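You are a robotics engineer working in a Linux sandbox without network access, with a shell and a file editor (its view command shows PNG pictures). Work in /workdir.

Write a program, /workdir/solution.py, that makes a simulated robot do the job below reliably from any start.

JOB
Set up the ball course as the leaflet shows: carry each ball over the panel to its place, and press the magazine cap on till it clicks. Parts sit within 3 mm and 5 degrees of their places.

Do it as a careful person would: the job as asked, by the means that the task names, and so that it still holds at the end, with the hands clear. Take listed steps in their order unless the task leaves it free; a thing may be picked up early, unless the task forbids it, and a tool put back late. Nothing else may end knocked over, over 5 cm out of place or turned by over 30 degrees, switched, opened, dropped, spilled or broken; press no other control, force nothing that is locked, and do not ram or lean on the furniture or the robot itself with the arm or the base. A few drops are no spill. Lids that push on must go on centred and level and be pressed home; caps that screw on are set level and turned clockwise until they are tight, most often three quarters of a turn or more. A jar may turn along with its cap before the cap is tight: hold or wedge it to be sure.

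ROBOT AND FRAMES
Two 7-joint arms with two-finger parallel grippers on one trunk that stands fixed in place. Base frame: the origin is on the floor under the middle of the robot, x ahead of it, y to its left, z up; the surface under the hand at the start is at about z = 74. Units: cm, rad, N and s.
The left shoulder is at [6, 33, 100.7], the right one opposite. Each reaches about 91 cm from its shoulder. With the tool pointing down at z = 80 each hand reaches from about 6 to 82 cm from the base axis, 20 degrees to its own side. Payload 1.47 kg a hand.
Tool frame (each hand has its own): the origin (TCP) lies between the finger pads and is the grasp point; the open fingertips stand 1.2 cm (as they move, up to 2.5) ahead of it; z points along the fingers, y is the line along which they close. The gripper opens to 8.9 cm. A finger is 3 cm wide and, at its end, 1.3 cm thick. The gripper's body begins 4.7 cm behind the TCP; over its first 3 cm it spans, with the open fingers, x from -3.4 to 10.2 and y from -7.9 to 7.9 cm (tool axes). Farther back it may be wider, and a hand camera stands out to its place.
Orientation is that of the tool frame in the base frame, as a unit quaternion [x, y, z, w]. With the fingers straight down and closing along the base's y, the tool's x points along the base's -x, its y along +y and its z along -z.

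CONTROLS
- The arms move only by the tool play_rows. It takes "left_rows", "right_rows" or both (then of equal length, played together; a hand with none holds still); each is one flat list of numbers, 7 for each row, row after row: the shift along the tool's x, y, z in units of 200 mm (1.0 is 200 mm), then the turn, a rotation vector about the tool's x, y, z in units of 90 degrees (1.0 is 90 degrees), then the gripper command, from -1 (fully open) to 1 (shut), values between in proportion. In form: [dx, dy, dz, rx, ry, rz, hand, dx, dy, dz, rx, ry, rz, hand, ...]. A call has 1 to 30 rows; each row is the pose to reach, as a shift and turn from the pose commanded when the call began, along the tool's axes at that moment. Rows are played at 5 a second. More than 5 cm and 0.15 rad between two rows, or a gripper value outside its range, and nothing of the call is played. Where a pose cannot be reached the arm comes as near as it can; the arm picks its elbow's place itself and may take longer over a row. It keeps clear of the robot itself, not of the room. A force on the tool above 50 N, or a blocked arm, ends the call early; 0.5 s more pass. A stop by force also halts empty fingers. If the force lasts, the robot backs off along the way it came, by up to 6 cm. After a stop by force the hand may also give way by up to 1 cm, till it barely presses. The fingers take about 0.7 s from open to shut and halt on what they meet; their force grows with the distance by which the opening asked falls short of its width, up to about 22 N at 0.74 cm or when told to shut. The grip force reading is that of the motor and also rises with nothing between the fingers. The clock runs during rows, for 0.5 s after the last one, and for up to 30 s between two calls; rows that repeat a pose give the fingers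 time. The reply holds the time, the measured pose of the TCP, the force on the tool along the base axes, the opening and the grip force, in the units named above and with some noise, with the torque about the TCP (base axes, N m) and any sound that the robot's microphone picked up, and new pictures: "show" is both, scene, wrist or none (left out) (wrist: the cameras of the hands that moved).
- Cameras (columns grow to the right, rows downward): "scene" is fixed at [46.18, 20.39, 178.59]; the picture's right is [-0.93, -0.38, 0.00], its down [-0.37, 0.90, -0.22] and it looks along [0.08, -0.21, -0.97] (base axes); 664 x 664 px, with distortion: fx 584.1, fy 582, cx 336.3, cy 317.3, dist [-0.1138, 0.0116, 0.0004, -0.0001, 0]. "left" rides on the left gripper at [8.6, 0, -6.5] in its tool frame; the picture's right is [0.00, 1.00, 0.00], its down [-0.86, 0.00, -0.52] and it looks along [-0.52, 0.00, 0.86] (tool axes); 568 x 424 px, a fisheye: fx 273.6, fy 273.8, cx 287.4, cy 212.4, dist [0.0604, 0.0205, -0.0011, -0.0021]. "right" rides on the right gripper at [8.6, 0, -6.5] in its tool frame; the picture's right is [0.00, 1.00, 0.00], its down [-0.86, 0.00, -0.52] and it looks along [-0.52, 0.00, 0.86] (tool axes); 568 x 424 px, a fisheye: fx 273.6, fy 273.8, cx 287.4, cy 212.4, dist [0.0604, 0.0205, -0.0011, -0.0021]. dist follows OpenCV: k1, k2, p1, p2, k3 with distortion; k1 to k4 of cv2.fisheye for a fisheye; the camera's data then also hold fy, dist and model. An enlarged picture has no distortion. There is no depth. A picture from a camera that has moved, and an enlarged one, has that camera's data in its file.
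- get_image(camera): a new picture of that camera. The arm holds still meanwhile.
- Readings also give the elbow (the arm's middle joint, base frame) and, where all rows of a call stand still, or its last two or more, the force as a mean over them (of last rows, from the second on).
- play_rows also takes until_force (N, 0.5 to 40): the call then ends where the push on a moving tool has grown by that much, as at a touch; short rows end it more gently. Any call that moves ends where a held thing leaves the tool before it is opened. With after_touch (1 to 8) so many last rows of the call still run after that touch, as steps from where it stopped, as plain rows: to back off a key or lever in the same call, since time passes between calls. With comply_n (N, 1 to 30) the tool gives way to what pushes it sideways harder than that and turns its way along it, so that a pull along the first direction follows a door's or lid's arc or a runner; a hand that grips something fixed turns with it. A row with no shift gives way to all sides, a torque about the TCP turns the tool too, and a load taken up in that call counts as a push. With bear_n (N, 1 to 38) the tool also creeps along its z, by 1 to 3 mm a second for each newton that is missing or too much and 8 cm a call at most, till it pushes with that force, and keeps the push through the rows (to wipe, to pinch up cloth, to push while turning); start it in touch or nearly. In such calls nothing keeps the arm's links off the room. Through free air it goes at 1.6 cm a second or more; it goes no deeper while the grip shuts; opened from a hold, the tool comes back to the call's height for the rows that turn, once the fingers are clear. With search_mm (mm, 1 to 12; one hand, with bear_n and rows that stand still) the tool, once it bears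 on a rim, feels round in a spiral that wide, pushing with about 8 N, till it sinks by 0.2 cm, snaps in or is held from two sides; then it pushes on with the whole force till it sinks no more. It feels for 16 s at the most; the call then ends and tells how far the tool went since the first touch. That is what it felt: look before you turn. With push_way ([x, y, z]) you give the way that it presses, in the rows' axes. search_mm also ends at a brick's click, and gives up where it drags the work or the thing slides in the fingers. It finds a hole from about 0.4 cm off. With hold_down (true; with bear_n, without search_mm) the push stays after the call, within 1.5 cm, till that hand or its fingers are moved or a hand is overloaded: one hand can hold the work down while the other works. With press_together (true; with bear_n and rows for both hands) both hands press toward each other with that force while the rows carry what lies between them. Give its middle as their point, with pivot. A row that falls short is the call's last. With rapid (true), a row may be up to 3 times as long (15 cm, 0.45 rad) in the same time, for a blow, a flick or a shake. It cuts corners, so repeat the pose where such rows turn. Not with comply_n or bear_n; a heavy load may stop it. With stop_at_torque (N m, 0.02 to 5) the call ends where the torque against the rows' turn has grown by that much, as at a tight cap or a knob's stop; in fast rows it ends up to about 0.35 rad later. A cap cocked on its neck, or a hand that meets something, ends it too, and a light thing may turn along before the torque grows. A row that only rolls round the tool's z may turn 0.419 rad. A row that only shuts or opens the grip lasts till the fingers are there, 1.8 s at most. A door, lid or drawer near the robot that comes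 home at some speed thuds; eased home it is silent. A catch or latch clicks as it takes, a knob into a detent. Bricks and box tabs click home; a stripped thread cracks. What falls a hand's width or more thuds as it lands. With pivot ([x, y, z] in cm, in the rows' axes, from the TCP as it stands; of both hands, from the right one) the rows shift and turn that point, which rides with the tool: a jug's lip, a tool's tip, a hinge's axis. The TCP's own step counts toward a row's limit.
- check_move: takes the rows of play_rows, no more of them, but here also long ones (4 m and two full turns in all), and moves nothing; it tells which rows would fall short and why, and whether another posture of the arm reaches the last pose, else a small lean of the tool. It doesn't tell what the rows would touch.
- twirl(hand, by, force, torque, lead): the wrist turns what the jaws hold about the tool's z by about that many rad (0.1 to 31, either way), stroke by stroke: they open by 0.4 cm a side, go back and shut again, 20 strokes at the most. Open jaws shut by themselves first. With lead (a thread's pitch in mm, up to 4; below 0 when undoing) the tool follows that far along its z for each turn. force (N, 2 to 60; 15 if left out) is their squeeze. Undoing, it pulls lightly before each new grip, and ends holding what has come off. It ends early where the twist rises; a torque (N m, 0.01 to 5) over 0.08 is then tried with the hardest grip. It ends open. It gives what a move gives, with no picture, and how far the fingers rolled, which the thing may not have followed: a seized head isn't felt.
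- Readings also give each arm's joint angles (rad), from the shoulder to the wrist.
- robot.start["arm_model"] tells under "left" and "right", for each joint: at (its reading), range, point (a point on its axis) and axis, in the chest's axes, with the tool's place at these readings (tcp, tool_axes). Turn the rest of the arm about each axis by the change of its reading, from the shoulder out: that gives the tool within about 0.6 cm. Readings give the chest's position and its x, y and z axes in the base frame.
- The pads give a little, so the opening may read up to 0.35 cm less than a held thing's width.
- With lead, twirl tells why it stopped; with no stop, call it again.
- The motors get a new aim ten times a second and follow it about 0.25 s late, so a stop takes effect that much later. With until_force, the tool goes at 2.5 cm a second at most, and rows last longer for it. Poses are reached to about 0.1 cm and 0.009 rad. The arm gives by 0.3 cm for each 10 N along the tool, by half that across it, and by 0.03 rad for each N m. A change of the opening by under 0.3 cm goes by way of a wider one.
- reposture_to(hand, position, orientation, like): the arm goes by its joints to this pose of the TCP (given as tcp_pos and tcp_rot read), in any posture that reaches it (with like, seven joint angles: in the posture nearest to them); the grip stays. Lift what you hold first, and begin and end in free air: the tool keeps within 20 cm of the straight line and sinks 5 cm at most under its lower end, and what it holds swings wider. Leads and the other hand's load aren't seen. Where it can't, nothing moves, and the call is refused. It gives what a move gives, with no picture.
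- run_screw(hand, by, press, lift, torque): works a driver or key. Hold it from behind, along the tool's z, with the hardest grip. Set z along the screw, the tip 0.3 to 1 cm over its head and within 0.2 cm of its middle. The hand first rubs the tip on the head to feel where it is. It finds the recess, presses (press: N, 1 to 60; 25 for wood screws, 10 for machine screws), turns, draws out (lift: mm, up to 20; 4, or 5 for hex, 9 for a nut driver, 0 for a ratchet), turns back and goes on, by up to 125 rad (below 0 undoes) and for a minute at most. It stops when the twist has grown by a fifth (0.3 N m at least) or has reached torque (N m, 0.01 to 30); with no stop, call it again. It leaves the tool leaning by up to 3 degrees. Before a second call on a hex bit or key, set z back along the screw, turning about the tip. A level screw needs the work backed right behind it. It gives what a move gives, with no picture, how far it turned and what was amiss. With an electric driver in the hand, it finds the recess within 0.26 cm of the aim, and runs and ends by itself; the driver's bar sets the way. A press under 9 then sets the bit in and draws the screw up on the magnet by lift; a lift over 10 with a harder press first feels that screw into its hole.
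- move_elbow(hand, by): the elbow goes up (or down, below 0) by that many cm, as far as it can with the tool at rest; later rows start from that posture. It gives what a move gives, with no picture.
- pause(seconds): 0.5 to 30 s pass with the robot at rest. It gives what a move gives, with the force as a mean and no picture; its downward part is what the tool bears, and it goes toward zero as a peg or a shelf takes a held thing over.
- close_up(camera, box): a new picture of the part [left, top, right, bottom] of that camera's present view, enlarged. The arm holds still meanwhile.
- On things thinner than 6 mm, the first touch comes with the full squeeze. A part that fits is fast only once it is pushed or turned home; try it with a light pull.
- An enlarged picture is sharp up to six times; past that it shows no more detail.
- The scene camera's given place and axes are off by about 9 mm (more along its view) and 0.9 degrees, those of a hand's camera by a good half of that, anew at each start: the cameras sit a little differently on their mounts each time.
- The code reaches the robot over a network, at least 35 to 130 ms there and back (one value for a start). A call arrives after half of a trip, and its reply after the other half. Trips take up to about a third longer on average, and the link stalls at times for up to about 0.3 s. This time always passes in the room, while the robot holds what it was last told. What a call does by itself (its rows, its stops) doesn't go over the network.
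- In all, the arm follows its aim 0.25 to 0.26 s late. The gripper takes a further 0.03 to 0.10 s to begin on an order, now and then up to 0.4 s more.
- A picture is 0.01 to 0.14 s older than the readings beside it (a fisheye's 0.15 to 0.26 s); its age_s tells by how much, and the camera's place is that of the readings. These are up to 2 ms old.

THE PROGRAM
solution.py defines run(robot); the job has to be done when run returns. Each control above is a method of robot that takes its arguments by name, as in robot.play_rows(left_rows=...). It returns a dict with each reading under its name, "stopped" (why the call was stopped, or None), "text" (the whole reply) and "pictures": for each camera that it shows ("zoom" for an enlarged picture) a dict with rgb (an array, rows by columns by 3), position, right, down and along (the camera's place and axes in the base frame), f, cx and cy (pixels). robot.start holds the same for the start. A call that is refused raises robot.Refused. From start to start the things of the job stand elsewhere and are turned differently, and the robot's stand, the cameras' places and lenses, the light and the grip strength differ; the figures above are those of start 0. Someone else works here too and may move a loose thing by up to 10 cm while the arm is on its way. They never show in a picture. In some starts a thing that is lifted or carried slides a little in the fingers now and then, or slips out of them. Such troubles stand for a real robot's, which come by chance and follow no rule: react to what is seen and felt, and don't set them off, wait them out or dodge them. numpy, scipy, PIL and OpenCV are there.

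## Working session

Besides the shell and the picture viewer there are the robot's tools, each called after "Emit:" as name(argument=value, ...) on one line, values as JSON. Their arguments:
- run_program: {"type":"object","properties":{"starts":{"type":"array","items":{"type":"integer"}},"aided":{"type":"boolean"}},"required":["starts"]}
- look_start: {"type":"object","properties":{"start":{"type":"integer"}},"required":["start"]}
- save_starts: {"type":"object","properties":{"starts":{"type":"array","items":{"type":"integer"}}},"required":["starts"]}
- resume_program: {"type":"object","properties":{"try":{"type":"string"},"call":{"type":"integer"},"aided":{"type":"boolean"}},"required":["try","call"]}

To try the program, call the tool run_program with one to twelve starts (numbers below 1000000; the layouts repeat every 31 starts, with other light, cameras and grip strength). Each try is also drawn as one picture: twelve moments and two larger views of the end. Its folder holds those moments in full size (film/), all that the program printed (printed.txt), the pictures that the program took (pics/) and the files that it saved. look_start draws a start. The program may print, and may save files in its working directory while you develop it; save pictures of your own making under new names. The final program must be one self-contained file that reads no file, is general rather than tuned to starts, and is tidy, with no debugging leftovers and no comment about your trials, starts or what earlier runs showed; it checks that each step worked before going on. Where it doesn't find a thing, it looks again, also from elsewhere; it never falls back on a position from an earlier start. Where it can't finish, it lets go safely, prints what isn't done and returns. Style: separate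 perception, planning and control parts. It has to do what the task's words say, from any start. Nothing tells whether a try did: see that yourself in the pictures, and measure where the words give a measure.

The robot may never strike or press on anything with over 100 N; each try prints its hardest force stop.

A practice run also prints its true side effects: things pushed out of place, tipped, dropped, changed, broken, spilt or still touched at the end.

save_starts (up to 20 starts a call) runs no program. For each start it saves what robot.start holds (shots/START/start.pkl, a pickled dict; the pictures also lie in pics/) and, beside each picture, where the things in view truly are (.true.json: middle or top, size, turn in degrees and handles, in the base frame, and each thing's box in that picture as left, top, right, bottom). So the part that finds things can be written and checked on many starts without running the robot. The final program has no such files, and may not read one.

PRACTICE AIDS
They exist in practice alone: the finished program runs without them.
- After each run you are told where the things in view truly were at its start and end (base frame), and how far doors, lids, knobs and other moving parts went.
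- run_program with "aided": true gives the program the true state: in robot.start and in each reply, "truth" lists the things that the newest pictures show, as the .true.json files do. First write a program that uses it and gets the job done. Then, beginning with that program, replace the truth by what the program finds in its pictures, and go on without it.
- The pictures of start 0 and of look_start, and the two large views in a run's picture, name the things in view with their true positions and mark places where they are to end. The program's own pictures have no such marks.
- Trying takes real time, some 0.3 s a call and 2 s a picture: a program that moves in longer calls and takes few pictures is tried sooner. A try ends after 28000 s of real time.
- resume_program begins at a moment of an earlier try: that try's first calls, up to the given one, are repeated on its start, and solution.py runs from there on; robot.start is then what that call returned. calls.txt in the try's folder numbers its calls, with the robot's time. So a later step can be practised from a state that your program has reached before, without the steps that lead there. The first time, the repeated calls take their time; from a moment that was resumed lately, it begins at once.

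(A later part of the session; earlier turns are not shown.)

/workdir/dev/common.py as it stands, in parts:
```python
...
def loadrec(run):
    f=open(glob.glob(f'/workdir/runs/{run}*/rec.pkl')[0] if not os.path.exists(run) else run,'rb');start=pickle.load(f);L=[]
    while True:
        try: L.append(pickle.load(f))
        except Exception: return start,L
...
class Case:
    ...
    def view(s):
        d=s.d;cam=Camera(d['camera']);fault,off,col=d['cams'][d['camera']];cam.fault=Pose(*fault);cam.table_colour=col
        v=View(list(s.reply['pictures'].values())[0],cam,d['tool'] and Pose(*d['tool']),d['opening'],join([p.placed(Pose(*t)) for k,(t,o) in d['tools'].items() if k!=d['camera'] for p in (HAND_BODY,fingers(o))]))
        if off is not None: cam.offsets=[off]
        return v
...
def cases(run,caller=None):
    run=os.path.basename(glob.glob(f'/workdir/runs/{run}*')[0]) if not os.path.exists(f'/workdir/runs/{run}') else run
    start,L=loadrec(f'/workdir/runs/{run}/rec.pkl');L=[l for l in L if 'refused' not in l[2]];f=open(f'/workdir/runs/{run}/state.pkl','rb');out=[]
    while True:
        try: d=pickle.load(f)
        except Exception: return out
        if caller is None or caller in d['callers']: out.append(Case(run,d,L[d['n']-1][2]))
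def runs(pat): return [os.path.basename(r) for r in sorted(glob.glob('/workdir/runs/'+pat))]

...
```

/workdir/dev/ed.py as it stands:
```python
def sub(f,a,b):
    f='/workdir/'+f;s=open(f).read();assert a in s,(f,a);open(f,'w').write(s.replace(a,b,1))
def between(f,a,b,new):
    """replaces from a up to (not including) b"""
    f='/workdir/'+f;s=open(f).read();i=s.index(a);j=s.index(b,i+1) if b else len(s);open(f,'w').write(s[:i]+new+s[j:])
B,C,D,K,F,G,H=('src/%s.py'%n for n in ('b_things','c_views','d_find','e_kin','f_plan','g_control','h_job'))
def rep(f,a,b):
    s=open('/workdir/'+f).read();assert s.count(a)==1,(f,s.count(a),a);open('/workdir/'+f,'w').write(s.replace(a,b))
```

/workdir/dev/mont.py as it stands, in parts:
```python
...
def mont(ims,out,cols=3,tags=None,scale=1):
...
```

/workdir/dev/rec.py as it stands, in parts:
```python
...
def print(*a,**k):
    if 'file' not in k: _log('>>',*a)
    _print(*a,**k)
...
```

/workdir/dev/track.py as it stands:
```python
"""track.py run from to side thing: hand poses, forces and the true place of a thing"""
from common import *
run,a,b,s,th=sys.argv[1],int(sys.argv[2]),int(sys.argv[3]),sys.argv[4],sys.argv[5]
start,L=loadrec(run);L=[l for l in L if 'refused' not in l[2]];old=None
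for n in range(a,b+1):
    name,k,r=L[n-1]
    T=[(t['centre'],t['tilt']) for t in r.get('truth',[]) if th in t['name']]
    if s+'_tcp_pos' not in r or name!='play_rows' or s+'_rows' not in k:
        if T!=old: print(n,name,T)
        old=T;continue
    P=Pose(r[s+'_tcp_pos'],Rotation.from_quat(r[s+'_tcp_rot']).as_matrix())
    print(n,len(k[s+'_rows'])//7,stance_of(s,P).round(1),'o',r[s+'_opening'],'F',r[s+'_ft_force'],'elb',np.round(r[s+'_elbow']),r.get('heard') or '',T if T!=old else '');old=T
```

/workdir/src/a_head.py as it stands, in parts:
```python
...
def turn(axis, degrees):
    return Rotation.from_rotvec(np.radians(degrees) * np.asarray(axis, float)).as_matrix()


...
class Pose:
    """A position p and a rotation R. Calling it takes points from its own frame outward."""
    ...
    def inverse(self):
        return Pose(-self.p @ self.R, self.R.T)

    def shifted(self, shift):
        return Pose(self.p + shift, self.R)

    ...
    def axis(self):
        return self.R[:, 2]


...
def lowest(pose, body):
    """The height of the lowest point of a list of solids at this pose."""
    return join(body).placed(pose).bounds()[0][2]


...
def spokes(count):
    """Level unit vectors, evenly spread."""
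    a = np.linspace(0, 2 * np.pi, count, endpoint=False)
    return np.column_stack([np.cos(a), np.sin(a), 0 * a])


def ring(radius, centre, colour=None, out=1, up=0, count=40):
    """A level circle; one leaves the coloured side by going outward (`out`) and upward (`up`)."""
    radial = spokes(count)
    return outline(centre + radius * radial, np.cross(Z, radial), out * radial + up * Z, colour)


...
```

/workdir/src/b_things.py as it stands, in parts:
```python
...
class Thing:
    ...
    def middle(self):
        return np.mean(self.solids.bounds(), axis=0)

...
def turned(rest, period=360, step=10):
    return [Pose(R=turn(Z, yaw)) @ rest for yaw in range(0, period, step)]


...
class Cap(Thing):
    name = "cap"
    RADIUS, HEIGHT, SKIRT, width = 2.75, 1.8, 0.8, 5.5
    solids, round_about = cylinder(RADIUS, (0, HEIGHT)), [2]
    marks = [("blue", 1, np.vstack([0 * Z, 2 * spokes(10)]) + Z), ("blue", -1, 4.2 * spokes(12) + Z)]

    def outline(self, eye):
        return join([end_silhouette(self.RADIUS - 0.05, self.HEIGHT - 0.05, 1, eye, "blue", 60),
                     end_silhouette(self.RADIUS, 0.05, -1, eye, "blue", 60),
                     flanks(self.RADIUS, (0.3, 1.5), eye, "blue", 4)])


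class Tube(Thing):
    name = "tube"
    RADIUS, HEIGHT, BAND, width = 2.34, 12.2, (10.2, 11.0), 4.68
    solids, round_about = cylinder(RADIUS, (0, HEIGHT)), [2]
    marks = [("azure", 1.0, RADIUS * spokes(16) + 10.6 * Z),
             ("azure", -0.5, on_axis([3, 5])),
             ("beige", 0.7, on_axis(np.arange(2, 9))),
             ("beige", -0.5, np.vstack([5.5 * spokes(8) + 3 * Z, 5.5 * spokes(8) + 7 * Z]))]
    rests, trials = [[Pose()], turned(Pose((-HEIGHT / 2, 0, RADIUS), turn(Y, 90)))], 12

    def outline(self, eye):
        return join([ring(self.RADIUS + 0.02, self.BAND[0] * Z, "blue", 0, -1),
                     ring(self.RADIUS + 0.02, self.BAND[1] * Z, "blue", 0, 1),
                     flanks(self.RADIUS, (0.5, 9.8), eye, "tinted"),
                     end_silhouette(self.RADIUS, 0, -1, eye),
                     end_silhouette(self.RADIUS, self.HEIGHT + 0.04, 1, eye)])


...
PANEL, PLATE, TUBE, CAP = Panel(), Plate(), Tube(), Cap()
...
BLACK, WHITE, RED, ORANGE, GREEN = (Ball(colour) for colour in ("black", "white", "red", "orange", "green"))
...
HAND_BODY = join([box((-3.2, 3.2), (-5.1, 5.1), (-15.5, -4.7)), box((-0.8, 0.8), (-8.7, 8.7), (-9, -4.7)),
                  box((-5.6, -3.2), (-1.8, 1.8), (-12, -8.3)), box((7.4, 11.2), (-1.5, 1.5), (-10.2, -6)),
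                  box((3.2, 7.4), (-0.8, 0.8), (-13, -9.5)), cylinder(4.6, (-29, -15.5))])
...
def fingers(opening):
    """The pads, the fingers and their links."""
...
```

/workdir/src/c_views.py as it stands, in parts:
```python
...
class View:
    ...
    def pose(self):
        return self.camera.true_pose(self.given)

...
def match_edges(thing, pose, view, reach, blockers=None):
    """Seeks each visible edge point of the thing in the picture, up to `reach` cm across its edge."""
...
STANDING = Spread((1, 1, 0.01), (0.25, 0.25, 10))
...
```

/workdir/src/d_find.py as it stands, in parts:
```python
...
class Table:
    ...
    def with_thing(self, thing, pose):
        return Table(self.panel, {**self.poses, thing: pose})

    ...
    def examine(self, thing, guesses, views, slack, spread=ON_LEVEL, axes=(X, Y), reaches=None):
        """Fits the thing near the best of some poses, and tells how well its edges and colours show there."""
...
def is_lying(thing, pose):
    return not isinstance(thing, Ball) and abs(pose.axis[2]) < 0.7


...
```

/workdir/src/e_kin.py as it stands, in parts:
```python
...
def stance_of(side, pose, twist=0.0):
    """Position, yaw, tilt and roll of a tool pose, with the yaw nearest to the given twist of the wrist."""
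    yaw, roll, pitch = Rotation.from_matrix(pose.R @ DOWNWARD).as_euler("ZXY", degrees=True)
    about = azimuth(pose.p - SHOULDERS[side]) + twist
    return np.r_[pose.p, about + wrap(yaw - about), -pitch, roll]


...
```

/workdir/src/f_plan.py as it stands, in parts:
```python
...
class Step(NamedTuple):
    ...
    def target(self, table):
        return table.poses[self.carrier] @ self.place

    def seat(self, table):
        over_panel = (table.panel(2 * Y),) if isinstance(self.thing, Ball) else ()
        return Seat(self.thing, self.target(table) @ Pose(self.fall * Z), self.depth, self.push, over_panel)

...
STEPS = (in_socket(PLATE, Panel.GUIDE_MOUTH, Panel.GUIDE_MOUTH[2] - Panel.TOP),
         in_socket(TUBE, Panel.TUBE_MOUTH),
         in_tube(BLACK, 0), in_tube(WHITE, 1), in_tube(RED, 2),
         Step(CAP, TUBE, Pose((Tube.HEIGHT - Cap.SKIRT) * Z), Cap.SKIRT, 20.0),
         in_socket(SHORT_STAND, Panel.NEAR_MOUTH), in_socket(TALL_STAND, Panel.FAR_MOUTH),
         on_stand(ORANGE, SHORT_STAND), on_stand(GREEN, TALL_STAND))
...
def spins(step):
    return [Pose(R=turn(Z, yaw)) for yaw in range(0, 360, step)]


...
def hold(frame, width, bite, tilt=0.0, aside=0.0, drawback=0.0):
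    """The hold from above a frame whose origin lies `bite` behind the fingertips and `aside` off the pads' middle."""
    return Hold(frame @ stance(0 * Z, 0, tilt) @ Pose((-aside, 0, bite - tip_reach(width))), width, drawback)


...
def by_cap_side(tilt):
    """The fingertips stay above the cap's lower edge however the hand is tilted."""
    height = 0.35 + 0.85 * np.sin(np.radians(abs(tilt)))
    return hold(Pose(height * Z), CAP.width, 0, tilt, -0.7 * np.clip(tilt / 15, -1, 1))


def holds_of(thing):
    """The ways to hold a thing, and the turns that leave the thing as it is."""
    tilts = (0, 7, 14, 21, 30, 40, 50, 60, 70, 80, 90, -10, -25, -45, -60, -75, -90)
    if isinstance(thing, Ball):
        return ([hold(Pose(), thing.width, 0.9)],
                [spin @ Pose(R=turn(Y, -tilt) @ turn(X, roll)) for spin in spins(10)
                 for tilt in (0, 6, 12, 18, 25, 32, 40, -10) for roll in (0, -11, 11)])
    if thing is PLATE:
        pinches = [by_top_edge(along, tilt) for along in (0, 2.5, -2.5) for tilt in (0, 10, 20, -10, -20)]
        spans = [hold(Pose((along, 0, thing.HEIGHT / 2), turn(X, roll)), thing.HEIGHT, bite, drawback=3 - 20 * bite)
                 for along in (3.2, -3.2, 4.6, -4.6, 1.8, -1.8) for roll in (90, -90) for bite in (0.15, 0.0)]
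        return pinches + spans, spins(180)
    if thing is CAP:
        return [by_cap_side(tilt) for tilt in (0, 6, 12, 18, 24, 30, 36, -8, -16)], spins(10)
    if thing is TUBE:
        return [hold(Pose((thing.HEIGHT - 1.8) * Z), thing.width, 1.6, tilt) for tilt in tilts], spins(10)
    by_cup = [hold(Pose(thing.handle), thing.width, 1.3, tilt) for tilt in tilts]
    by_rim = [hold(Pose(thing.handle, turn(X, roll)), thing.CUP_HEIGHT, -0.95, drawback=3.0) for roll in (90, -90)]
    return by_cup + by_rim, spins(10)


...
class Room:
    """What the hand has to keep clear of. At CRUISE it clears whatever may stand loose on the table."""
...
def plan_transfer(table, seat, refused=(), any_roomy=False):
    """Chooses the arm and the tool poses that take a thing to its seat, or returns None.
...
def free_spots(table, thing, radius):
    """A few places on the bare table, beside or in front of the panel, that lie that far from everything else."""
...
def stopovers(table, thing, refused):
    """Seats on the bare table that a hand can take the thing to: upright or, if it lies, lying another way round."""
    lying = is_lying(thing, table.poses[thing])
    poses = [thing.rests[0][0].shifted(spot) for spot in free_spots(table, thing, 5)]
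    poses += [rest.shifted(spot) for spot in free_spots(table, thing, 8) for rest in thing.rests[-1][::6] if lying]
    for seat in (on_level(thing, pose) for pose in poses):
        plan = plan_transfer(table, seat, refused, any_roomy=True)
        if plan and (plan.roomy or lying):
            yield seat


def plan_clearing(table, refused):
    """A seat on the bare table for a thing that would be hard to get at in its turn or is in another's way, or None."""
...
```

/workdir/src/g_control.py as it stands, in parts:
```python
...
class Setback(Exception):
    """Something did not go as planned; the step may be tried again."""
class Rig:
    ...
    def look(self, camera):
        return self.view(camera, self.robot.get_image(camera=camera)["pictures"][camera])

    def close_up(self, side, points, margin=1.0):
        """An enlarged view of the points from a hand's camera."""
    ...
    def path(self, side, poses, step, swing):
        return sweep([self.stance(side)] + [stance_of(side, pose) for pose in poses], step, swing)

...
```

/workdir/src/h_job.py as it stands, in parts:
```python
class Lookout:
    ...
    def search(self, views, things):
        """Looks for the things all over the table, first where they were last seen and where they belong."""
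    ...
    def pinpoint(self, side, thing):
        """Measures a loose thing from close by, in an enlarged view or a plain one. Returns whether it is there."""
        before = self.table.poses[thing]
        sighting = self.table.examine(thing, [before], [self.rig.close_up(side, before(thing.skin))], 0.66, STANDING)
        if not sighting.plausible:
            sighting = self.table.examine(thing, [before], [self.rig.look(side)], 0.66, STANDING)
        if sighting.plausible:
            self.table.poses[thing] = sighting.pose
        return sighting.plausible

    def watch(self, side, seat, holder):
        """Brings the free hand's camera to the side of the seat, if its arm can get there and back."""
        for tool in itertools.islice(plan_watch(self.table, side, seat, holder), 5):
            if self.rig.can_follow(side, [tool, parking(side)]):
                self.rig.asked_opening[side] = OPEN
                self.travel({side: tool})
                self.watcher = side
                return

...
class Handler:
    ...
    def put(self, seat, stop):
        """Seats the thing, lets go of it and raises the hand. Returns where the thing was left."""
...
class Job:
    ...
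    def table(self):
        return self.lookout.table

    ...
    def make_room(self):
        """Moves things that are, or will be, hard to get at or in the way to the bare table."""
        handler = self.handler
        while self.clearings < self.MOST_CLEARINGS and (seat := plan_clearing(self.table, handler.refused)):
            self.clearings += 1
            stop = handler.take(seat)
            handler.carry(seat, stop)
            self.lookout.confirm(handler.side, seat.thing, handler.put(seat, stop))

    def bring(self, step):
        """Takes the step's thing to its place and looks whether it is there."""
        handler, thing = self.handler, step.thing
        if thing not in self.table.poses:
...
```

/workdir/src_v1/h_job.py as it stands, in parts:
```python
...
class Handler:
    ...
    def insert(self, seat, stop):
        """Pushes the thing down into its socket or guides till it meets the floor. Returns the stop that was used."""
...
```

```bash
cd /workdir/dev; python3 track.py 026_start172 320 327 left 'tall'; python3 track.py 026_start167 577 584 left 'tall'; cat > /tmp/a.py <<'E'
from common import *
start,L=loadrec('026_start172');L=[l for l in L if 'refused' not in l[2]]
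for n in (322,323,324,325): print(n,L[n-1][0],L[n-1][2].get('stopped'),L[n-1][2].get('left_joint angles'),L[n-1][2].get('left_torque'),{k:v for k,v in L[n-1][1].items() if 'rows' not in k})
print(start['arm_model']['left'])
ims=[]
for run,ns in (('026_start172',(320,322)),('026_start167',(577,579))):
  for c in cases(run):
    if c.n in ns: ims.append(cv2.resize(c.view.rgb,(560,460)))
mont(ims,'/workdir/v/a.png',2,None,1)
E
python3 -c "import sys;sys.path.insert(0,'.');exec(open('/tmp/a.py').read())" | cut -c1-600
```

```text
320 get_image [([31.8, 22.7, 75.5], 82)]
321 8 [ 31.5  17.9  82.1 -93.1  -2.4  -0.4] o 5.38 F [0.5, 0.0, 0.0] elb [  1.  32. 130.]  
323 15 [ 31.7  17.9  77.2 -93.   -2.   -0.1] o 5.38 F [-0.4, 0.0, -0.5] elb [  7.  31. 130.]  
324 2 [ 31.7  17.9  77.2 -93.1  -1.9  -0.2] o 4.16 F [0.8, 0.0, 0.3] elb [  7.  31. 130.]  [([31.9, 22.7, 75.5], 82)]
325 4 [ 31.8  17.8  80.7 -93.2  -1.5   0.4] o 0.01 F [0.2, 0.2, 0.7] elb [  3.  32. 130.]  [([32.3, 23.1, 75.5], 82)]
326 2 [ 31.9  17.8  80.7 -93.2  -1.5   0.4] o 1.48 F [-0.2, -0.5, 3.6] elb [  3.  32. 130.]  [([32.0, 23.1, 75.6], 83)]
327 2 [ 31.8  17.8  83.6 -93.2  -1.5   0.6] o 1.48 F [0.5, 0.3, 0.1] elb [  0.  33. 130.]  [([32.9, 23.1, 75.5], 82)]
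577 get_image [([57.5, 30.0, 75.5], 82)]
578 8 [ 59.8  25.6  81.8 -60.2 -12.7   0.6] o 6.61 F [-0.6, -0.3, 0.4] elb [ 29.  44. 117.]  
580 14 [ 59.9  25.6  77.2 -60.3 -11.7   0.2] o 6.61 F [0.5, 1.3, -0.5] elb [ 29.  44. 115.]  
581 2 [ 59.9  25.6  77.2 -60.3 -11.9   0.3] o 4.15 F [-0.2, 0.4, 0.0] elb [ 29.  44. 115.]  
582 4 [ 60.1  25.5  80.7 -60.3 -11.3   0.6] o 0.0 F [1.1, -2.6, 7.0] elb [ 29.  44. 117.]  [([57.7, 29.9, 75.5], 82)]
583 2 [ 60.2  25.5  80.8 -60.4 -11.4   0.7] o 1.48 F [0.2, -0.6, 2.6] elb [ 29.  44. 117.]  [([57.9, 30.1, 75.5], 82)]
584 2 [ 60.   25.7  83.2 -60.4 -11.9   0.6] o 1.48 F [0.1, 0.0, 0.3] elb [ 28.  44. 118.]  [([58.6, 30.7, 75.5], 82)]
322 close_up None None None {'camera': 'left', 'box': [195, 177, 372, 355]}
323 play_rows None [0.185, -0.119, 0.377, 2.845, 0.035, 0.426, -1.096] [-0.02, -0.03, -0.04] {'until_force': 5}
324 play_rows None [0.187, -0.12, 0.375, 2.845, 0.04, 0.428, -1.103] [0.02, 0.0, 0.0] {}
325 play_rows stopped in row 4 (left hand): the force on the tool passed its limit at 50 N (the readings are from after the stop); the commanded pose is now the measured one [0.227, -0.264, 0.351, 2.834, 0.117, 0.564, -1.157] [-0.01, 0.0, 0.04] {}
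{'at': [-0.95487, -0.4482, 0.84579, 2.11691, 0.34034, 1.34547, 2.90178], 'range': [[-3.05433, 3.05433], [-2.02458, 2.05949], [-3.05433, 3.05433], [-0.05236, 3.15905], [-3.05433, 3.05433], [-1.65806, 3.10669], [-3.05433, 3.05433]], 'point': [[6.0, 33.0, 0.0], [6.0, 33.0, 0.0], [-1.33, 22.64, 26.41], [3.69, 22.93, 27.92], [38.32, 28.73, 27.42], [38.32, 28.73, 27.42], [45.71, 30.52, 17.72]], 'axis': [[0.0, 0.0, -1.0], [-0.8163, 0.5776, 0.0], [0.2503, 0.3537, -0.9013], [-0.1517, 0.9337, 0.3243], [-0.9471, -0.2312, 0.2226], [-0.2374, 0.9714, -0.0012], [-0.0012, 0.001, 1.0]], 'slides': [False, False
```

View /workdir/v/a.png

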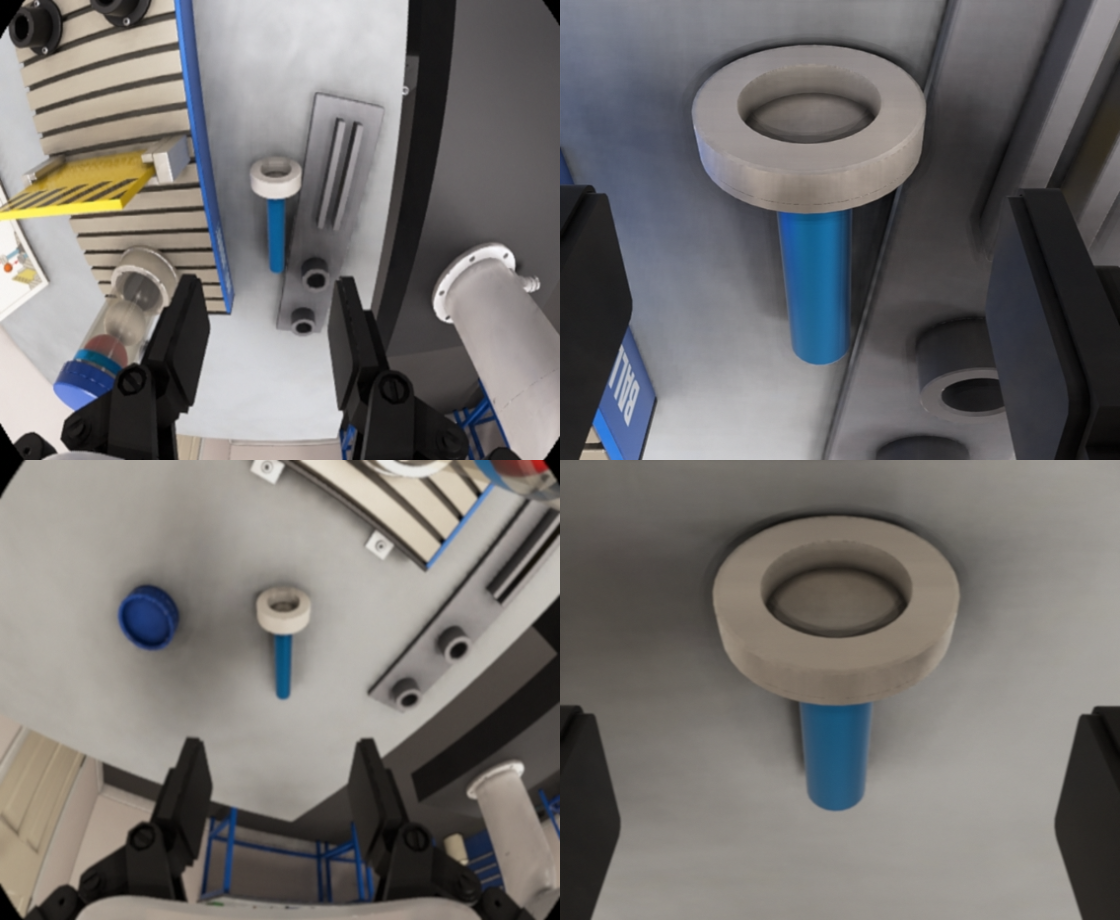

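```bash
cd /workdir/runs; python3 - <<'E'
import glob,re
for f in sorted(glob.glob('01[2-9]*/dev.log')+glob.glob('02*/dev.log')):
    L=open(f).read().split('\n');cur=None
    for l in L:
        m=re.search(r'PLAN (.*) (left|right) .*\[(.*)\] \[(.*)\]',l)
        if m:
            a=list(map(float,m[3].split()));b=list(map(float,m[4].split()))
            cur=(m[1],m[2],a,b) if abs(a[4]-b[4])>40 and 'ball' not in m[1] else None
        elif cur and ('  grip' in l or 'Setback' in l):
            print(f[:14],cur[0],cur[1],cur[2][2:],cur[3][4],'|',l[:100]);cur=None
E
```

```text
013_start93/de short stand left [77.0, -10.0, -7.0, 0.0] 70.0 | 138 227   grip [-5.79 -0.    3.25] [0. 0. 0.] [0. 0. 0.] open 4.15
013_start93/de short stand right [77.0, 135.0, 3.0, -0.0] 80.0 | 178 289 >> Setback: the fingers met something on their way to the short stand.
013_start93/de short stand right [77.0, 129.0, -16.0, -10.0] 60.0 | 192 310 >> Setback: the fingers met something on their way to the short stand.
015_start93/de short stand left [77.0, -10.0, -7.0, 0.0] 70.0 | 157 283   grip [-5.91 -0.02  3.2 ] [ 0.1 -0.2  0. ] [-0. 11. -0.] open 4.15
016_start108/d short stand right [77.0, 160.0, -7.0, -0.0] 70.0 | 161 281   grip [-5.83 -0.03  3.13] [-0.1 -0.3 -0.9] [ 2. -6.  5.] open 4.17
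016_start108/d short stand right [77.0, 8.0, 32.0, -0.0] -45.0 | 189 341   grip [5.66 0.14 2.82] [ 12.1   1.4 -25.2] [-14. 456.  21.] open 4.16
016_start108/d short stand right [77.0, 7.0, 32.0, 0.0] -45.0 | 218 398   grip [5.54 0.06 2.85] [ 12.2   0.6 -25.7] [ -6. 461.   9.] open 4.16
019_start108/d short stand right [77.0, 160.0, -7.0, -0.0] 70.0 | 315 543   grip [-5.84  0.    3.12] [-0.2  0.  -0.5] [-0. -2.  0.] open 4.14
019_start120/d short stand left [77.0, 3.0, -7.0, -0.0] 70.0 | 184 288   grip [-5.81 -0.    3.18] [-0.  -0.  -0.4] [-0.  1.  0.] open 4.17
019_start97/de short stand left [77.0, -140.0, -7.0, 0.0] 70.0 | 268 409 >> Setback: no hand can take the short stand to its place.
020_start124/d tube left [77.0, -92.0, 0.0, -0.0] 90.0 | 162 340   grip [-10.36  -0.     0.7 ] [ 0.6 -0.  -0.3] [-0. -3. -0.] open 4.62
020_start124/d short stand left [77.0, -9.0, -7.0, -0.0] 70.0 | 250 513   grip [-5.85 -0.    3.17] [0.  0.  0.1] [-0.  1.  0.] open 4.18
020_start124/d tall stand left [77.0, -39.0, 8.0, 10.0] 90.0 | 355 770   grip [-10.19  -0.     1.08] [-0.4 -0.  -0.4] [-0. -3.  0.] open 4.16
020_start124/d tall stand left [77.0, -41.0, 37.0, -0.0] -45.0 | 422 911   grip [ 7.2  -0.    8.37] [-0.1 -0.   1.2] [ 0. 19.  0.] open 4.17
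020_start125/d tall stand right [77.0, 131.0, -12.0, -0.0] 70.0 | 343 631   grip [-9.69  0.    4.39] [-0.4  0.  -0.1] [ 0. -1. -0.] open 4.16
020_start126/d tube left [77.0, 36.0, -0.0, -10.0] 90.0 | 139 313   grip [-10.42  -0.     0.61] [ 0.2  0.  -0.7] [ 0. -7.  0.] open 4.69
020_start127/d short stand right [80.0, 29.0, -3.0, -3.0] 40.0 | 208 462   grip [-3.81 -0.    5.72] [ 1.  -0.   0.7] [-0. 19.  0.] open 4.16
020_start127/d short stand right [77.0, 11.0, -7.0, -0.0] 70.0 | 241 536   grip [-5.74  0.    3.69] [0.9 0.  5.2] [ 0. 69. -0.] open 4.16
020_start129/d tube left [77.0, 63.0, -0.0, 0.0] 90.0 | 136 275   grip [-10.38  -0.     0.63] [ 0.3 -0.  -0.4] [-0. -4. -0.] open 4.64
020_start129/d short stand right [77.0, 3.0, 32.0, 0.0] -45.0 | 292 586   grip [4.41 0.   5.62] [-0.6  0.   1.7] [  0. -31.   0.] open 4.17
020_start130/d short stand right [77.0, -20.0, 13.0, -0.0] 90.0 | 248 452   grip [-6.24  0.    1.27] [-0.7  0.   1.2] [-0. 13. -0.] open 4.18
022_start139/d short stand right [77.0, 160.0, -7.0, 0.0] 70.0 | 192 323   grip [-5.85 -0.    2.84] [-0.  -0.  -1.1] [ 0. -8. -0.] open 4.18
023_start108/d short stand left [77.0, -20.0, 17.0, -0.0] -60.0 | 200 311   grip [5.35 0.   4.38] [-0.3  0.   0.4] [0. 4. 0.] open 4.17
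023_start151/d short stand left [77.0, 3.0, -7.0, -0.0] 70.0 | 182 280   grip [-5.78  0.    3.14] [ 0.4  0.  -0.2] [ 0. -5. -0.] open 4.15
023_start155/d short stand left [77.0, -9.0, -7.0, -0.0] 70.0 | 190 306   grip [-5.9  -0.    3.26] [-0.4 -0.  -0.3] [ 0. -4. -0.] open 4.17
023_start160/d tall stand left [77.0, -1.0, -13.0, 0.0] 70.0 | 287 472   grip [-9.47 -0.    4.56] [ 0.1  0.  -0.3] [ 0. -3. -0.] open 4.14
026_start162/d tall stand left [77.0, 2.0, -12.0, -0.0] 70.0 | 297 533   grip [-9.61 -0.    4.57] [-0.2 -0.  -0.3] [ 0. -2. -0.] open 4.13
026_start163/d short stand left [77.0, -21.0, -7.0, 0.0] 70.0 | 272 468   grip [-5.87 -0.    3.17] [-0.1 -0.  -0.4] [ 0. -6. -0.] open 4.14
026_start165/d short stand right [77.0, 18.0, -7.0, 0.0] 70.0 | 199 412   grip [-5.87 -0.    3.16] [-0.2 -0.  -0.6] [  0. -15.  -0.] open 4.16
026_start165/d short stand right [77.0, 18.0, -7.0, 0.0] 70.0 | 231 483   grip [-5.85 -0.    3.16] [-0.5 -0.  -0.3] [ 0. -9. -0.] open 4.15
026_start165/d tall stand left [77.0, -0.0, -3.0, -0.0] 80.0 | 323 668   grip [-10.     0.     2.82] [ 0.2  0.  -0.3] [ 0.  0. -0.] open 4.15
026_start167/d short stand left [77.0, -103.0, 3.0, 0.0] 80.0 | 445 738   grip [-6.01  0.    2.28] [-0.2 -0.   0.7] [ 0. -2. -0.] open 4.18
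026_start167/d tall stand left [77.0, -61.0, -13.0, 1.0] 70.0 | 582 970 >> Setback: the tall stand slipped out of the fingers.
026_start167/d tall stand left [77.0, -51.0, -12.0, 0.0] 70.0 | 614 1034   grip [-9.7  -0.    4.67] [-1.6 -0.   0.5] [ 0. -6. -0.] open 4.15
026_start169/d short stand left [77.0, 98.0, -37.0, 0.0] 40.0 | 258 398   grip [-3.88  0.    5.79] [0.6 0.  0.2] [ 0. 16. -0.] open 4.12
026_start169/d tall stand left [77.0, 7.0, -12.0, 0.0] 70.0 | 373 584   grip [-9.71 -0.    4.45] [-1.1 -0.  -0.4] [ -0. -10.   0.] open 4.07
026_start170/d short stand left [77.0, -20.0, 17.0, -0.0] -60.0 | 197 301   grip [ 5.48 -0.    4.14] [ 0.1 -0.  -0.4] [-0. 11. -0.] open 4.16
026_start171/d short stand right [80.0, 60.0, 3.0, -0.0] 80.0 | 216 362   grip [-6.14  0.    2.14] [-0.2  0.  -0. ] [-0.  3.  0.] open 4.17
026_start171/d tall stand left [77.0, -1.0, -12.0, 0.0] 70.0 | 279 462   grip [-9.59  0.    4.63] [ 0.3 -0.  -0.3] [-0. -3.  0.] open 4.11
026_start172/d short stand left [77.0, -43.0, 13.0, 10.0] 90.0 | 209 334 >> Setback: the fingers met something on their way to the short stand.
026_start172/d tall stand left [77.0, -93.0, -2.0, 0.0] 80.0 | 325 550 >> Setback: the tall stand slipped out of the fingers.
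026_start172/d tall stand left [77.0, -90.0, -2.0, 0.0] 80.0 | 356 608   grip [-9.98 -0.    2.81] [ 0.1  0.  -0.2] [-0. -5.  0.] open 4.16
```

```bash
cd /workdir/dev; cat > /tmp/e.py <<'E'
from ed import *
rep(B,'''    RADIUS, HEIGHT, SKIRT, width = 2.75, 1.8, 0.8, 5.5
''','''    RADIUS, HEIGHT, SKIRT, width = 2.75, 1.8, 0.8, 5.5
    UPSIDE_DOWN = Pose(HEIGHT * Z, turn(Y, 180))
''')
rep(B,'''("blue", -1, 4.2 * spokes(12) + Z)]

''','''("blue", -1, 4.2 * spokes(12) + Z)]
    rests, trials = [[Pose()], turned(Pose((-HEIGHT / 2, 0, RADIUS), turn(Y, 90)))], 12

''')
rep(B,'''class Tube(Thing):''','''class CapRim(Thing):
    """The edge round the hollow in the cap's underside."""

    def outline(self, eye):
        return ring(2.42, 0 * Z, "black")


class Tube(Thing):''')
rep(D,'''    return not isinstance(thing, Ball) and abs(pose.axis[2]) < 0.7
''','''    return not isinstance(thing, Ball) and pose.axis[2] < 0.7


def is_reversed(cap, view):
    """Tells whether a close view shows the cap's hollow where its pose would have its top, or the other way round."""
    top_expected = cap.inverse()(view.pose.p)[2] > CAP.middle[2]
    rim = match_edges(CapRim(), cap @ Cap.UPSIDE_DOWN if top_expected else cap, view, 0.08)
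    return top_expected == (len(rim.point) > 0.4 * rim.sought)
''')
rep(F,'''        return [by_cap_side(tilt) for tilt in (0, 6, 12, 18, 24, 30, 36, -8, -16)], spins(10)
''','''        by_top = [by_cap_side(tilt) for tilt in (0, 6, 12, 18, 24, 30, 36, -8, -16, -24)]
        by_rim = [way._replace(tool=Cap.UPSIDE_DOWN @ way.tool) for way in by_top[-2:]]
        on_edge = [hold(Pose(thing.handle), thing.width, 1.0, tilt) for tilt in (60, 70, 80, 90, -45, -60, -75)]
        return by_top + by_rim + on_edge, spins(10)
''')
between(H,'''        before = self.table.poses[thing]
        sighting = self.table.examine(thing, [before], [self.rig.close_up''','''    def watch(self''','''        table, before = self.table, self.table.poses[thing]
        for enlarged in (True, False):
            view = self.rig.close_up(side, before(thing.skin)) if enlarged else self.rig.look(side)
            sighting = table.examine(thing, [before], [view], 0.66, STANDING)
            if sighting.plausible:
                table.poses[thing] = sighting.pose
                if thing is CAP and is_reversed(sighting.pose, view):
                    table.poses[CAP] = sighting.pose @ Cap.UPSIDE_DOWN
                    raise Setback("the cap lies the other way round")
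                return True
        return False

''')
rep(H,'''handler.put(seat, stop))

    def bring''','''handler.put(seat, stop))
            if seat.thing not in self.table.poses:
                raise Setback(f"the {seat.thing} has not stayed where it was put")

    def bring''')
E
python3 -c "import sys;sys.path.insert(0,'.');exec(open('/tmp/e.py').read())"; cat > /tmp/a.py <<'E'
from common import *
cs=cases('026_start167')
for n in (210,302):
    c=[c for c in cs if c.n==n][0];T=c.table;T.poses[CAP]=T.poses[CAP]@Cap.UPSIDE_DOWN
    for s in STEPS[:5]: T.poses[s.thing]=s.target(T)
    t=time.time();seat=plan_clearing(T,[]);print(n,seat and (seat.thing,seat.pose.p,seat.pose.axis),time.time()-t)
    if seat:
        p=plan_transfer(T,seat);print(p.side,p.cost,p.pick.gap,p.place.gap,stance_of(p.side,p.pick.tool).round(1),stance_of(p.side,p.place.tool).round(1))
        T.poses[CAP]=seat.pose
        print(plan_clearing(T,[]))
        p=plan_transfer(T,STEPS[5].seat(T));print(p.side,p.cost,p.pick.gap,p.place.gap,stance_of(p.side,p.pick.tool).round(1),stance_of(p.side,p.place.tool).round(1))
for c in cs:
    if c.n in (180,212,304): print(c.n,is_reversed(c.table.examine(CAP,[c.table.poses[CAP]],[c.view],0.66,STANDING).pose,c.view))
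E
python3 -c "import sys;sys.path.insert(0,'.');exec(open('/tmp/a.py').read())"
```

```text
210 None 4.657706260681152
302 None 4.599830627441406
180 False
212 True
304 True
```

```bash
cd /workdir/dev; cat > /tmp/a.py <<'E'
from common import *
cs=cases('026_start167')
c=[c for c in cs if c.n==302][0];T=c.table;T.poses[CAP]=T.poses[CAP]@Cap.UPSIDE_DOWN
for s in STEPS[:5]: T.poses[s.thing]=s.target(T)
print(free_spots(T,CAP,8),free_spots(T,CAP,5))
room=Room(T,CAP)
for tilt in (-8,-16,-20,-24,-30,-36,24,36):
    h=by_cap_side(tilt);tool=Pose((60,35,74))@Pose(1.8*Z,turn(Y,180))@Cap.UPSIDE_DOWN@h.tool
    e=Pose((60,35,74))@Pose((0,0,2.75),turn(Y,-90))@h.tool
    print(tilt,[round(lowest(tool,[b])-74,2) for b in (HAND_BODY,fingers(7.9),fingers(5.5))],stance_of('left',e).round(),[round(lowest(e,[b])-74,2) for b in (HAND_BODY,fingers(7.0),fingers(5.5))])
E
python3 -c "import sys;sys.path.insert(0,'.');exec(open('/tmp/a.py').read())"
```

```text
[array([65.49, 29.99, 73.98])] [array([66.49, 29.99, 73.98]), array([ 42.52, -10.02,  74.  ]), array([42.49, 37.98, 73.98])]
-8 [np.float64(6.89), np.float64(0.9), np.float64(0.3)] [57. 35. 77. -0. 82.  0.] [np.float64(-1.71), np.float64(0.89), np.float64(0.85)]
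-16 [np.float64(5.55), np.float64(0.93), np.float64(0.35)] [57. 35. 77.  0. 74.  0.] [np.float64(-0.42), np.float64(0.68), np.float64(0.59)]
-20 [np.float64(4.74), np.float64(0.92), np.float64(0.35)] [57. 35. 77.  0. 70.  0.] [np.float64(0.41), np.float64(0.75), np.float64(0.64)]
-24 [np.float64(3.9), np.float64(0.9), np.float64(0.35)] [57. 35. 77.  0. 66.  0.] [np.float64(1.26), np.float64(0.83), np.float64(0.69)]
-30 [np.float64(2.61), np.float64(0.87), np.float64(0.35)] [57. 35. 77. -0. 60.  0.] [np.float64(2.53), np.float64(0.97), np.float64(0.8)]
-36 [np.float64(1.3), np.float64(0.84), np.float64(0.35)] [57. 35. 77. -0. 54.  0.] [np.float64(3.64), np.float64(1.13), np.float64(0.93)]
24 [np.float64(5.96), np.float64(0.9), np.float64(0.35)] [ 57.  35.  77.   0. 114.   0.] [np.float64(-13.49), np.float64(-0.85), np.float64(-0.72)]
36 [np.float64(4.95), np.float64(0.84), np.float64(0.35)] [ 57.  35.  76.  -0. 126.   0.] [np.float64(-18.73), np.float64(-2.2), np.float64(-2.0)]
```

```bash
cd /workdir/dev; cat > /tmp/a.py <<'E'
from common import *
cs=cases('026_start167')
c=[c for c in cs if c.n==302][0];T=c.table;T.poses[CAP]=T.poses[CAP]@Cap.UPSIDE_DOWN
for s in STEPS[:5]: T.poses[s.thing]=s.target(T)
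print({k:v.p for k,v in T.poses.items()})
for seat in stopovers(T,CAP,[]):
    p=plan_transfer(T,seat);print(seat.pose.p,seat.pose.axis,p.side,p.cost,p.pick.gap,p.place.gap,stance_of(p.side,p.pick.tool).round(1),stance_of(p.side,p.place.tool).round(1))
    A=T.with_thing(CAP,seat.pose)
    p=plan_transfer(A,STEPS[5].seat(A));print('   ',p and (p.side,p.cost,p.pick.gap,p.place.gap,stance_of(p.side,p.pick.tool).round(1),stance_of(p.side,p.place.tool).round(1)))
E
python3 -c "import sys;sys.path.insert(0,'.');exec(open('/tmp/a.py').read())"
```

```text
{panel: array([60.51, -0.01, 74.  ]), leaflet: array([79.99, -9.24, 74.  ]), binder: array([ 82.74, -57.31,  74.  ]), hurdle plate: array([60.51, -0.01, 77.  ]), tube: array([60.51, 11.49, 77.59]), black ball: array([60.51, 11.49, 79.49]), white ball: array([60.51, 11.5 , 83.29]), red ball: array([60.5 , 11.5 , 87.09]), ball rack: array([ 54.89, -31.62,  74.  ]), parts rack: array([44.1 , 17.15, 74.  ]), tall stand: array([69.43, 11.62, 74.  ]), short stand: array([54.75, 32.65, 74.  ]), cap: array([70.15, 33.05, 75.8 ]), orange ball: array([ 48.48, -19.31,  75.9 ]), green ball: array([50.34, -2.53, 75.9 ])}
```

```bash
cd /workdir/dev; cat > /tmp/e.py <<'E'
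from ed import *
rep(F,'''        by_top = [by_cap_side(tilt) for tilt in (0, 6, 12, 18, 24, 30, 36, -8, -16, -24)]
        by_rim = [way._replace(tool=Cap.UPSIDE_DOWN @ way.tool) for way in by_top[-2:]]
''','''        by_top = [by_cap_side(tilt) for tilt in (0, 6, 12, 18, 24, 30, 36, -8, -16, -24, -32)]
        by_rim = [way._replace(tool=Cap.UPSIDE_DOWN @ way.tool) for way in by_top[-2:]]
''')
rep(F,'''    poses += [rest.shifted(spot) for spot in free_spots(table, thing, 8) for rest in thing.rests[-1][::6] if lying]
''','''    if lying:
        spots = free_spots(table, thing, 5 if thing is CAP else 8)
        poses += [rest.shifted(spot) for spot in spots for rest in thing.rests[-1][::6]]
''')
E
python3 -c "import sys;sys.path.insert(0,'.');exec(open('/tmp/e.py').read())"; cat layouts.py; cat > capflip.py <<'E'
from common import *
R=runs('02[23]_*')
for r in R[int(sys.argv[1])::2]:
    cs=cases(r)
    c=[c for c in cs if 'pinpoint' in c.callers and CAP in c.table.poses and np.linalg.norm((c.table.poses[CAP].p-c.d['tool'][0])[:2])<3.5 and RED in c.table.poses and c.table.poses[RED].p[2]>85]
    if not c: continue
    T=c[0].table;T.poses[CAP]=T.poses[CAP]@Cap.UPSIDE_DOWN
    t=time.time();seat=plan_clearing(T,[]);print(r,T.poses[CAP].p,seat and (seat.thing,seat.pose.p,seat.pose.axis),round(time.time()-t))
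    if seat and seat.thing is CAP:
        p=plan_transfer(T,seat);print('    ',p.side,round(p.cost,1),round(p.pick.gap,2),stance_of(p.side,p.pick.tool).round(),stance_of(p.side,p.place.tool).round())
        T.poses[CAP]=seat.pose
        p=plan_transfer(T,STEPS[5].seat(T));print('    ',p.side,round(p.cost,1),round(p.pick.gap,2),stance_of(p.side,p.pick.tool).round(),stance_of(p.side,p.place.tool).round())
E
(python3 capflip.py 0 > /tmp/o0 & python3 capflip.py 1 > /tmp/o1; wait); cat /tmp/o0 /tmp/o1
```

```text
exec(open('/workdir/dev/common.py').read())
def true_table(n):
    """Table from the saved truth (ball colours in truth order; panel from rough fit snapped to its grid)."""
    st=pickle.load(open(f'/workdir/shots/{n}/start.pkl','rb'))
    T=run_truth(f'x_start{n}')
    f=f'/workdir/shots/{n}/panel.npy'
    if not os.path.exists(f):
        V=[View(p,Camera(k)) for k,p in st['pictures'].items()]
        g=rough_panel(V)[0];c=max((panel_in_view(v,g) for v in V),key=lambda t:t[1])[0].p
        np.save(f,[round((c[0]-.5)/5)*5+.5,round(c[1]/5)*5,74])
    tab=Table(Pose(np.load(f)))
    def put(thing,t,h):
        R=turn(Z,t['yaw'])
        if t['tilt']: R=turn(Z,{0:-5,15:None,27:None}.get(n) or 0)@turn(Y,t['tilt'])
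        tab.poses[thing]=Pose(np.array(t['centre'])-R[:,2]*h,R)
    for thing,name,h in((PLATE,'hurdle plate',4.25),(TUBE,'magazine tube',6.1),(TALL_STAND,'tall ball stand',5.4),(SHORT_STAND,'short ball stand',3.4),(CAP,'magazine cap',.9),(PARTS_RACK,'parts rack',1.3),(BALL_RACK,'ball rack',.5)):
        if name in T: put(thing,T[name][0],h)
    for thing,t in zip((BLACK,WHITE,RED,GREEN,ORANGE),T.get('practice ball',[])): put(thing,t,0)
    tab.poses[BINDER]=tab.panel@Pose((22.3,-57.3,0))
    return tab
def dry(n,verbose=False):
    tab=true_table(n);out=[];t0=time.process_time();tc=0;clear=0
    while steps:=[s for s in open_steps(tab) if s.thing in tab.poses]:
        t1=time.process_time()
        while clear<4 and (seat:=plan_clearing(tab,[])):
            clear+=1;out.append('CLEAR %s'%seat.thing.name[:4]);tab.poses[seat.thing]=seat.pose
        tc+=time.process_time()-t1
        s=steps[0];seat=s.seat(tab);p=plan_transfer(tab,seat)
        if not p: out.append(s.thing.name[:4]+' NONE')
        else:
            w='' 
            if not isinstance(s.thing,Ball):
                t2=Table(tab.panel,{k:v for k,v in tab.poses.items() if k is not s.thing})
                w=next(plan_watch(t2,other(p.side),seat,p.place.tool),None);w='w' if w else 'X'
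            out.append('%s %s%.0f %d,%d %.1f%s'%(s.thing.name[:2],p.side[0],p.cost,angle_between(p.pick.tool.axis,-Z),angle_between(p.place.tool.axis,-Z),p.pick.gap,w))
        tab.poses[s.thing]=s.target(tab)
    print(n,tab.panel.p[:2],'%.0f/%.0fs'%(tc,time.process_time()-t0),'|'.join(out),flush=True)
if __name__=='__main__':
  for n in range(int(sys.argv[1]),int(sys.argv[2])): dry(n)
022_start139 [60.84 31.45 75.8 ] (cap, array([70.63, 35.  , 76.74]), array([1., 0., 0.])) 2
     left 2.4 1.72 [ 61.  32.  77.  40. -32.  -0.] [69. 35. 77.  0. 58.  0.]
     left 2.8 2.0 [72. 35. 78.  0. -0.  0.] [ 64.  17.  90. -30.  90.   0.]
022_start141 [49.3  46.24 75.8 ] (cap, array([40.6 , 45.02, 76.74]), array([1., 0., 0.])) 2
     left 3.0 1.8 [ 50.  46.  77.  20. -24.  -0.] [39. 45. 77. -0. 66.  0.]
     left 2.9 2.0 [ 42.  45.  78.   0. -10.   0.] [44. 26. 90. 30. 80. -0.]
022_start143 [48.92 43.15 75.8 ] (cap, array([36.62, -2.97, 76.75]), array([1., 0., 0.])) 3
     left 2.6 1.8 [ 49.  43.  77.  10. -24.  -0.] [35. -3. 77.  0. 66.  0.]
     left 2.9 2.0 [38. -3. 78.  0. -0.  0.] [ 55.  17.  90. -30.  90.   0.]
022_start145 [58.52 30.05 75.8 ] (cap, array([51.59, 35.02, 76.74]), array([1., 0., 0.])) 2
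     left 2.3 1.72 [ 59.  30.  77.  30. -32.  -0.] [50. 35. 77. -0. 58.  0.]
     left 2.8 2.0 [52. 35. 78.  0. -0.  0.] [ 59.  17.  90. -20.  90.  -0.]
022_start147 [62.99 40.15 75.8 ] (cap, array([46.62, -1.98, 76.75]), array([1., 0., 0.])) 2
     left 2.5 1.8 [ 63.  40.  77.  50. -24.  -0.] [45. -2. 77.  0. 66.  0.]
     left 2.8 2.0 [48. -2. 78.  0. -0.  0.] [ 64.  22.  90. -20.  90.   0.]
022_start149 [ 47.6  -43.84  75.78] (cap, array([65.05, 29.23, 76.74]), array([0.5 , 0.87, 0.  ])) 2
     right 4.9 1.58 [ 48. -44.  77. -20. -32.   1.] [64. 28. 77. 60. 58.  0.]
     left 3.0 2.0 [66. 30. 78. 60. -0.  0.] [ 64.  12.  90. -20.  90.  -0.]
023_start108 [60.88 31.48 75.8 ] (cap, array([70.61, 35.  , 76.73]), array([1., 0., 0.])) 1
     left 2.4 1.72 [ 61.  32.  77.  40. -32.  -0.] [69. 35. 77. -0. 58.  0.]
     left 2.8 2.0 [72. 35. 78.  0. -0.  0.] [ 64.  17.  90. -10.  90.   0.]
023_start152 [61.57 -5.2  75.8 ] None 27
023_start154 [55.88 28.37 75.8 ] (cap, array([46.62, -0.99, 76.75]), array([1., 0., 0.])) 3
     left 2.7 1.72 [ 56.  29.  77.  70. -32.  -0.] [45. -1. 77. -0. 58.  0.]
     left 2.8 2.0 [48. -1. 78.  0. -0.  0.] [ 64.  17.  90. -20.  90.  -0.]
023_start156 [56.13 28.06 75.8 ] (cap, array([ 36.61, -10.99,  76.75]), array([1., 0., 0.])) 4
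     left 2.7 1.8 [ 56.  28.  77.  60. -24.  -0.] [ 35. -11.  77.  -0.  66.   0.]
     right 2.8 2.0 [ 38. -11.  78.  -0.  -0.   0.] [54.  6. 90. 30. 90.  0.]
023_start158 [60.54 41.82 75.8 ] (cap, array([36.59,  1.01, 76.75]), array([1., 0., 0.])) 2
     left 2.5 1.8 [ 61.  42.  77.  20. -24.  -0.] [35.  1. 77.  0. 66.  0.]
     left 2.9 2.0 [37.  1. 78. -0. -0.  0.] [ 55.  17.  90. -30.  89.  -0.]
023_start160 [75.34 22.95 75.8 ] (cap, array([52.59, 25.03, 76.74]), array([1., 0., 0.])) 1
     left 3.3 1.72 [ 75.  24.  77. 100. -32.   0.] [51. 25. 77. -0. 58.  0.]
     left 2.8 2.0 [53. 25. 78.  0. -0.  0.] [ 54.   7.  90. -30.  90.   0.]
022_start140 [49.44 22.3  75.8 ] (cap, array([36.62, 36.02, 76.74]), array([1., 0., 0.])) 8
     right 10.0 0.16 [ 49.  22.  77. 170. -32.   0.] [35. 36. 77.  0. 58.  0.]
     left 2.8 2.0 [38. 36. 78.  0. -0.  0.] [ 54.  12.  90. -20.  90.  -0.]
022_start142 [62.6  17.66 75.8 ] (cap, array([65.62, 20.03, 76.74]), array([1., 0., 0.])) 1
     left 2.5 1.8 [ 63.  18.  77.  30. -24.  -0.] [64. 20. 77.  0. 66.  0.]
     left 2.8 2.0 [67. 20. 78.  0. -0.  0.] [ 59.   2.  90. -20.  90.  -0.]
022_start144 [69.17  8.8  75.8 ] (cap, array([61.97, 30.78, 76.73]), array([-0.5 , -0.87,  0.  ])) 9
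     left 9.5 0.41 [ 69.   9.  77.  90. -32.   0.] [  62.   32.   77. -120.   58.   10.]
     left 3.4 2.0 [61. 30. 78. 60. 15.  0.] [ 56.  12.  90.  50. -75.  -0.]
022_start146 [62.29  3.52 75.8 ] (cap, array([ 32.93, -38.21,  76.76]), array([-0.5 , -0.87,  0.  ])) 8
     left 10.0 0.25 [ 63.   4.  77.  30. -24.  -0.] [  34.  -37.   77. -120.   66.    0.]
     right 3.9 2.0 [  32.  -39.   78. -120.  -30.    0.] [50. 16. 90. 60. 60. -0.]
022_start148 [44.26 17.33 75.8 ] (cap, array([46.62, 30.01, 76.74]), array([1., 0., 0.])) 6
     right 4.4 0.72 [ 44.  17.  77. 140. -24.   0.] [45. 30. 77.  0. 66.  0.]
     left 2.8 2.0 [48. 30. 78. -0. -0.  0.] [ 54.  12.  90. -19.  90.  -0.]
022_start150 [32.23 27.44 75.8 ] (cap, array([ 31.58, -14.98,  76.75]), array([1., 0., 0.])) 4
     left 2.6 1.72 [ 33.  27.  77. -40. -32.  -0.] [ 30. -15.  77.  -0.  58.   0.]
     right 2.8 2.0 [ 33. -15.  78.   0. -10.   0.] [50.  6. 90. 39. 80. -0.]
023_start151 [49.64 42.26 75.8 ] (cap, array([56.61, 35.02, 76.74]), array([1., 0., 0.])) 2
     left 2.3 1.72 [ 50.  42.  77.  10. -32.  -0.] [55. 35. 77.  0. 58.  0.]
     left 2.8 2.0 [58. 35. 78. -0. -0.  0.] [ 54.  17.  90. -10.  90.   0.]
023_start153 [50.14 34.32 75.8 ] (cap, array([44.03, 29.19, 76.75]), array([0.5 , 0.87, 0.  ])) 2
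     left 3.1 1.72 [ 51.  34.  77.  -0. -32.  -0.] [43. 28. 77. 60. 58.  0.]
     left 3.0 2.0 [44. 30. 78. 60. -0.  0.] [ 49.  12.  90. -20.  89.   0.]
023_start155 [81.98 22.32 75.8 ] None 3
023_start157 [58.18 36.24 75.8 ] (cap, array([41.62, -2.98, 76.75]), array([1., 0., 0.])) 2
     left 3.9 1.72 [ 59.  36.  77. -20. -32.  -0.] [40. -3. 77.  0. 58.  0.]
     left 2.9 2.0 [43. -3. 78. -0. -0.  0.] [ 60.  17.  90. -30.  90.   0.]
023_start159 [54.5  25.64 75.8 ] (cap, array([59.93, 30.79, 76.74]), array([-0.5 , -0.87,  0.  ])) 6
     left 4.1 1.72 [ 55.  26.  77. -10. -32.  -0.] [  61.   32.   77. -120.   58.    0.]
     left 4.0 1.45 [59. 30. 78. 60. 15.  0.] [ 66.  13.  90.  80. -75.   0.]
023_start97 [54.49 25.65 75.8 ] (cap, array([59.94, 30.8 , 76.74]), array([-0.5 , -0.87,  0.  ])) 6
     left 4.1 1.72 [ 55.  26.  77. -10. -32.  -0.] [  61.   32.   77. -120.   58.    0.]
     left 4.0 1.45 [59. 30. 78. 60. 15.  0.] [ 66.  13.  90.  81. -75.  -0.]
```

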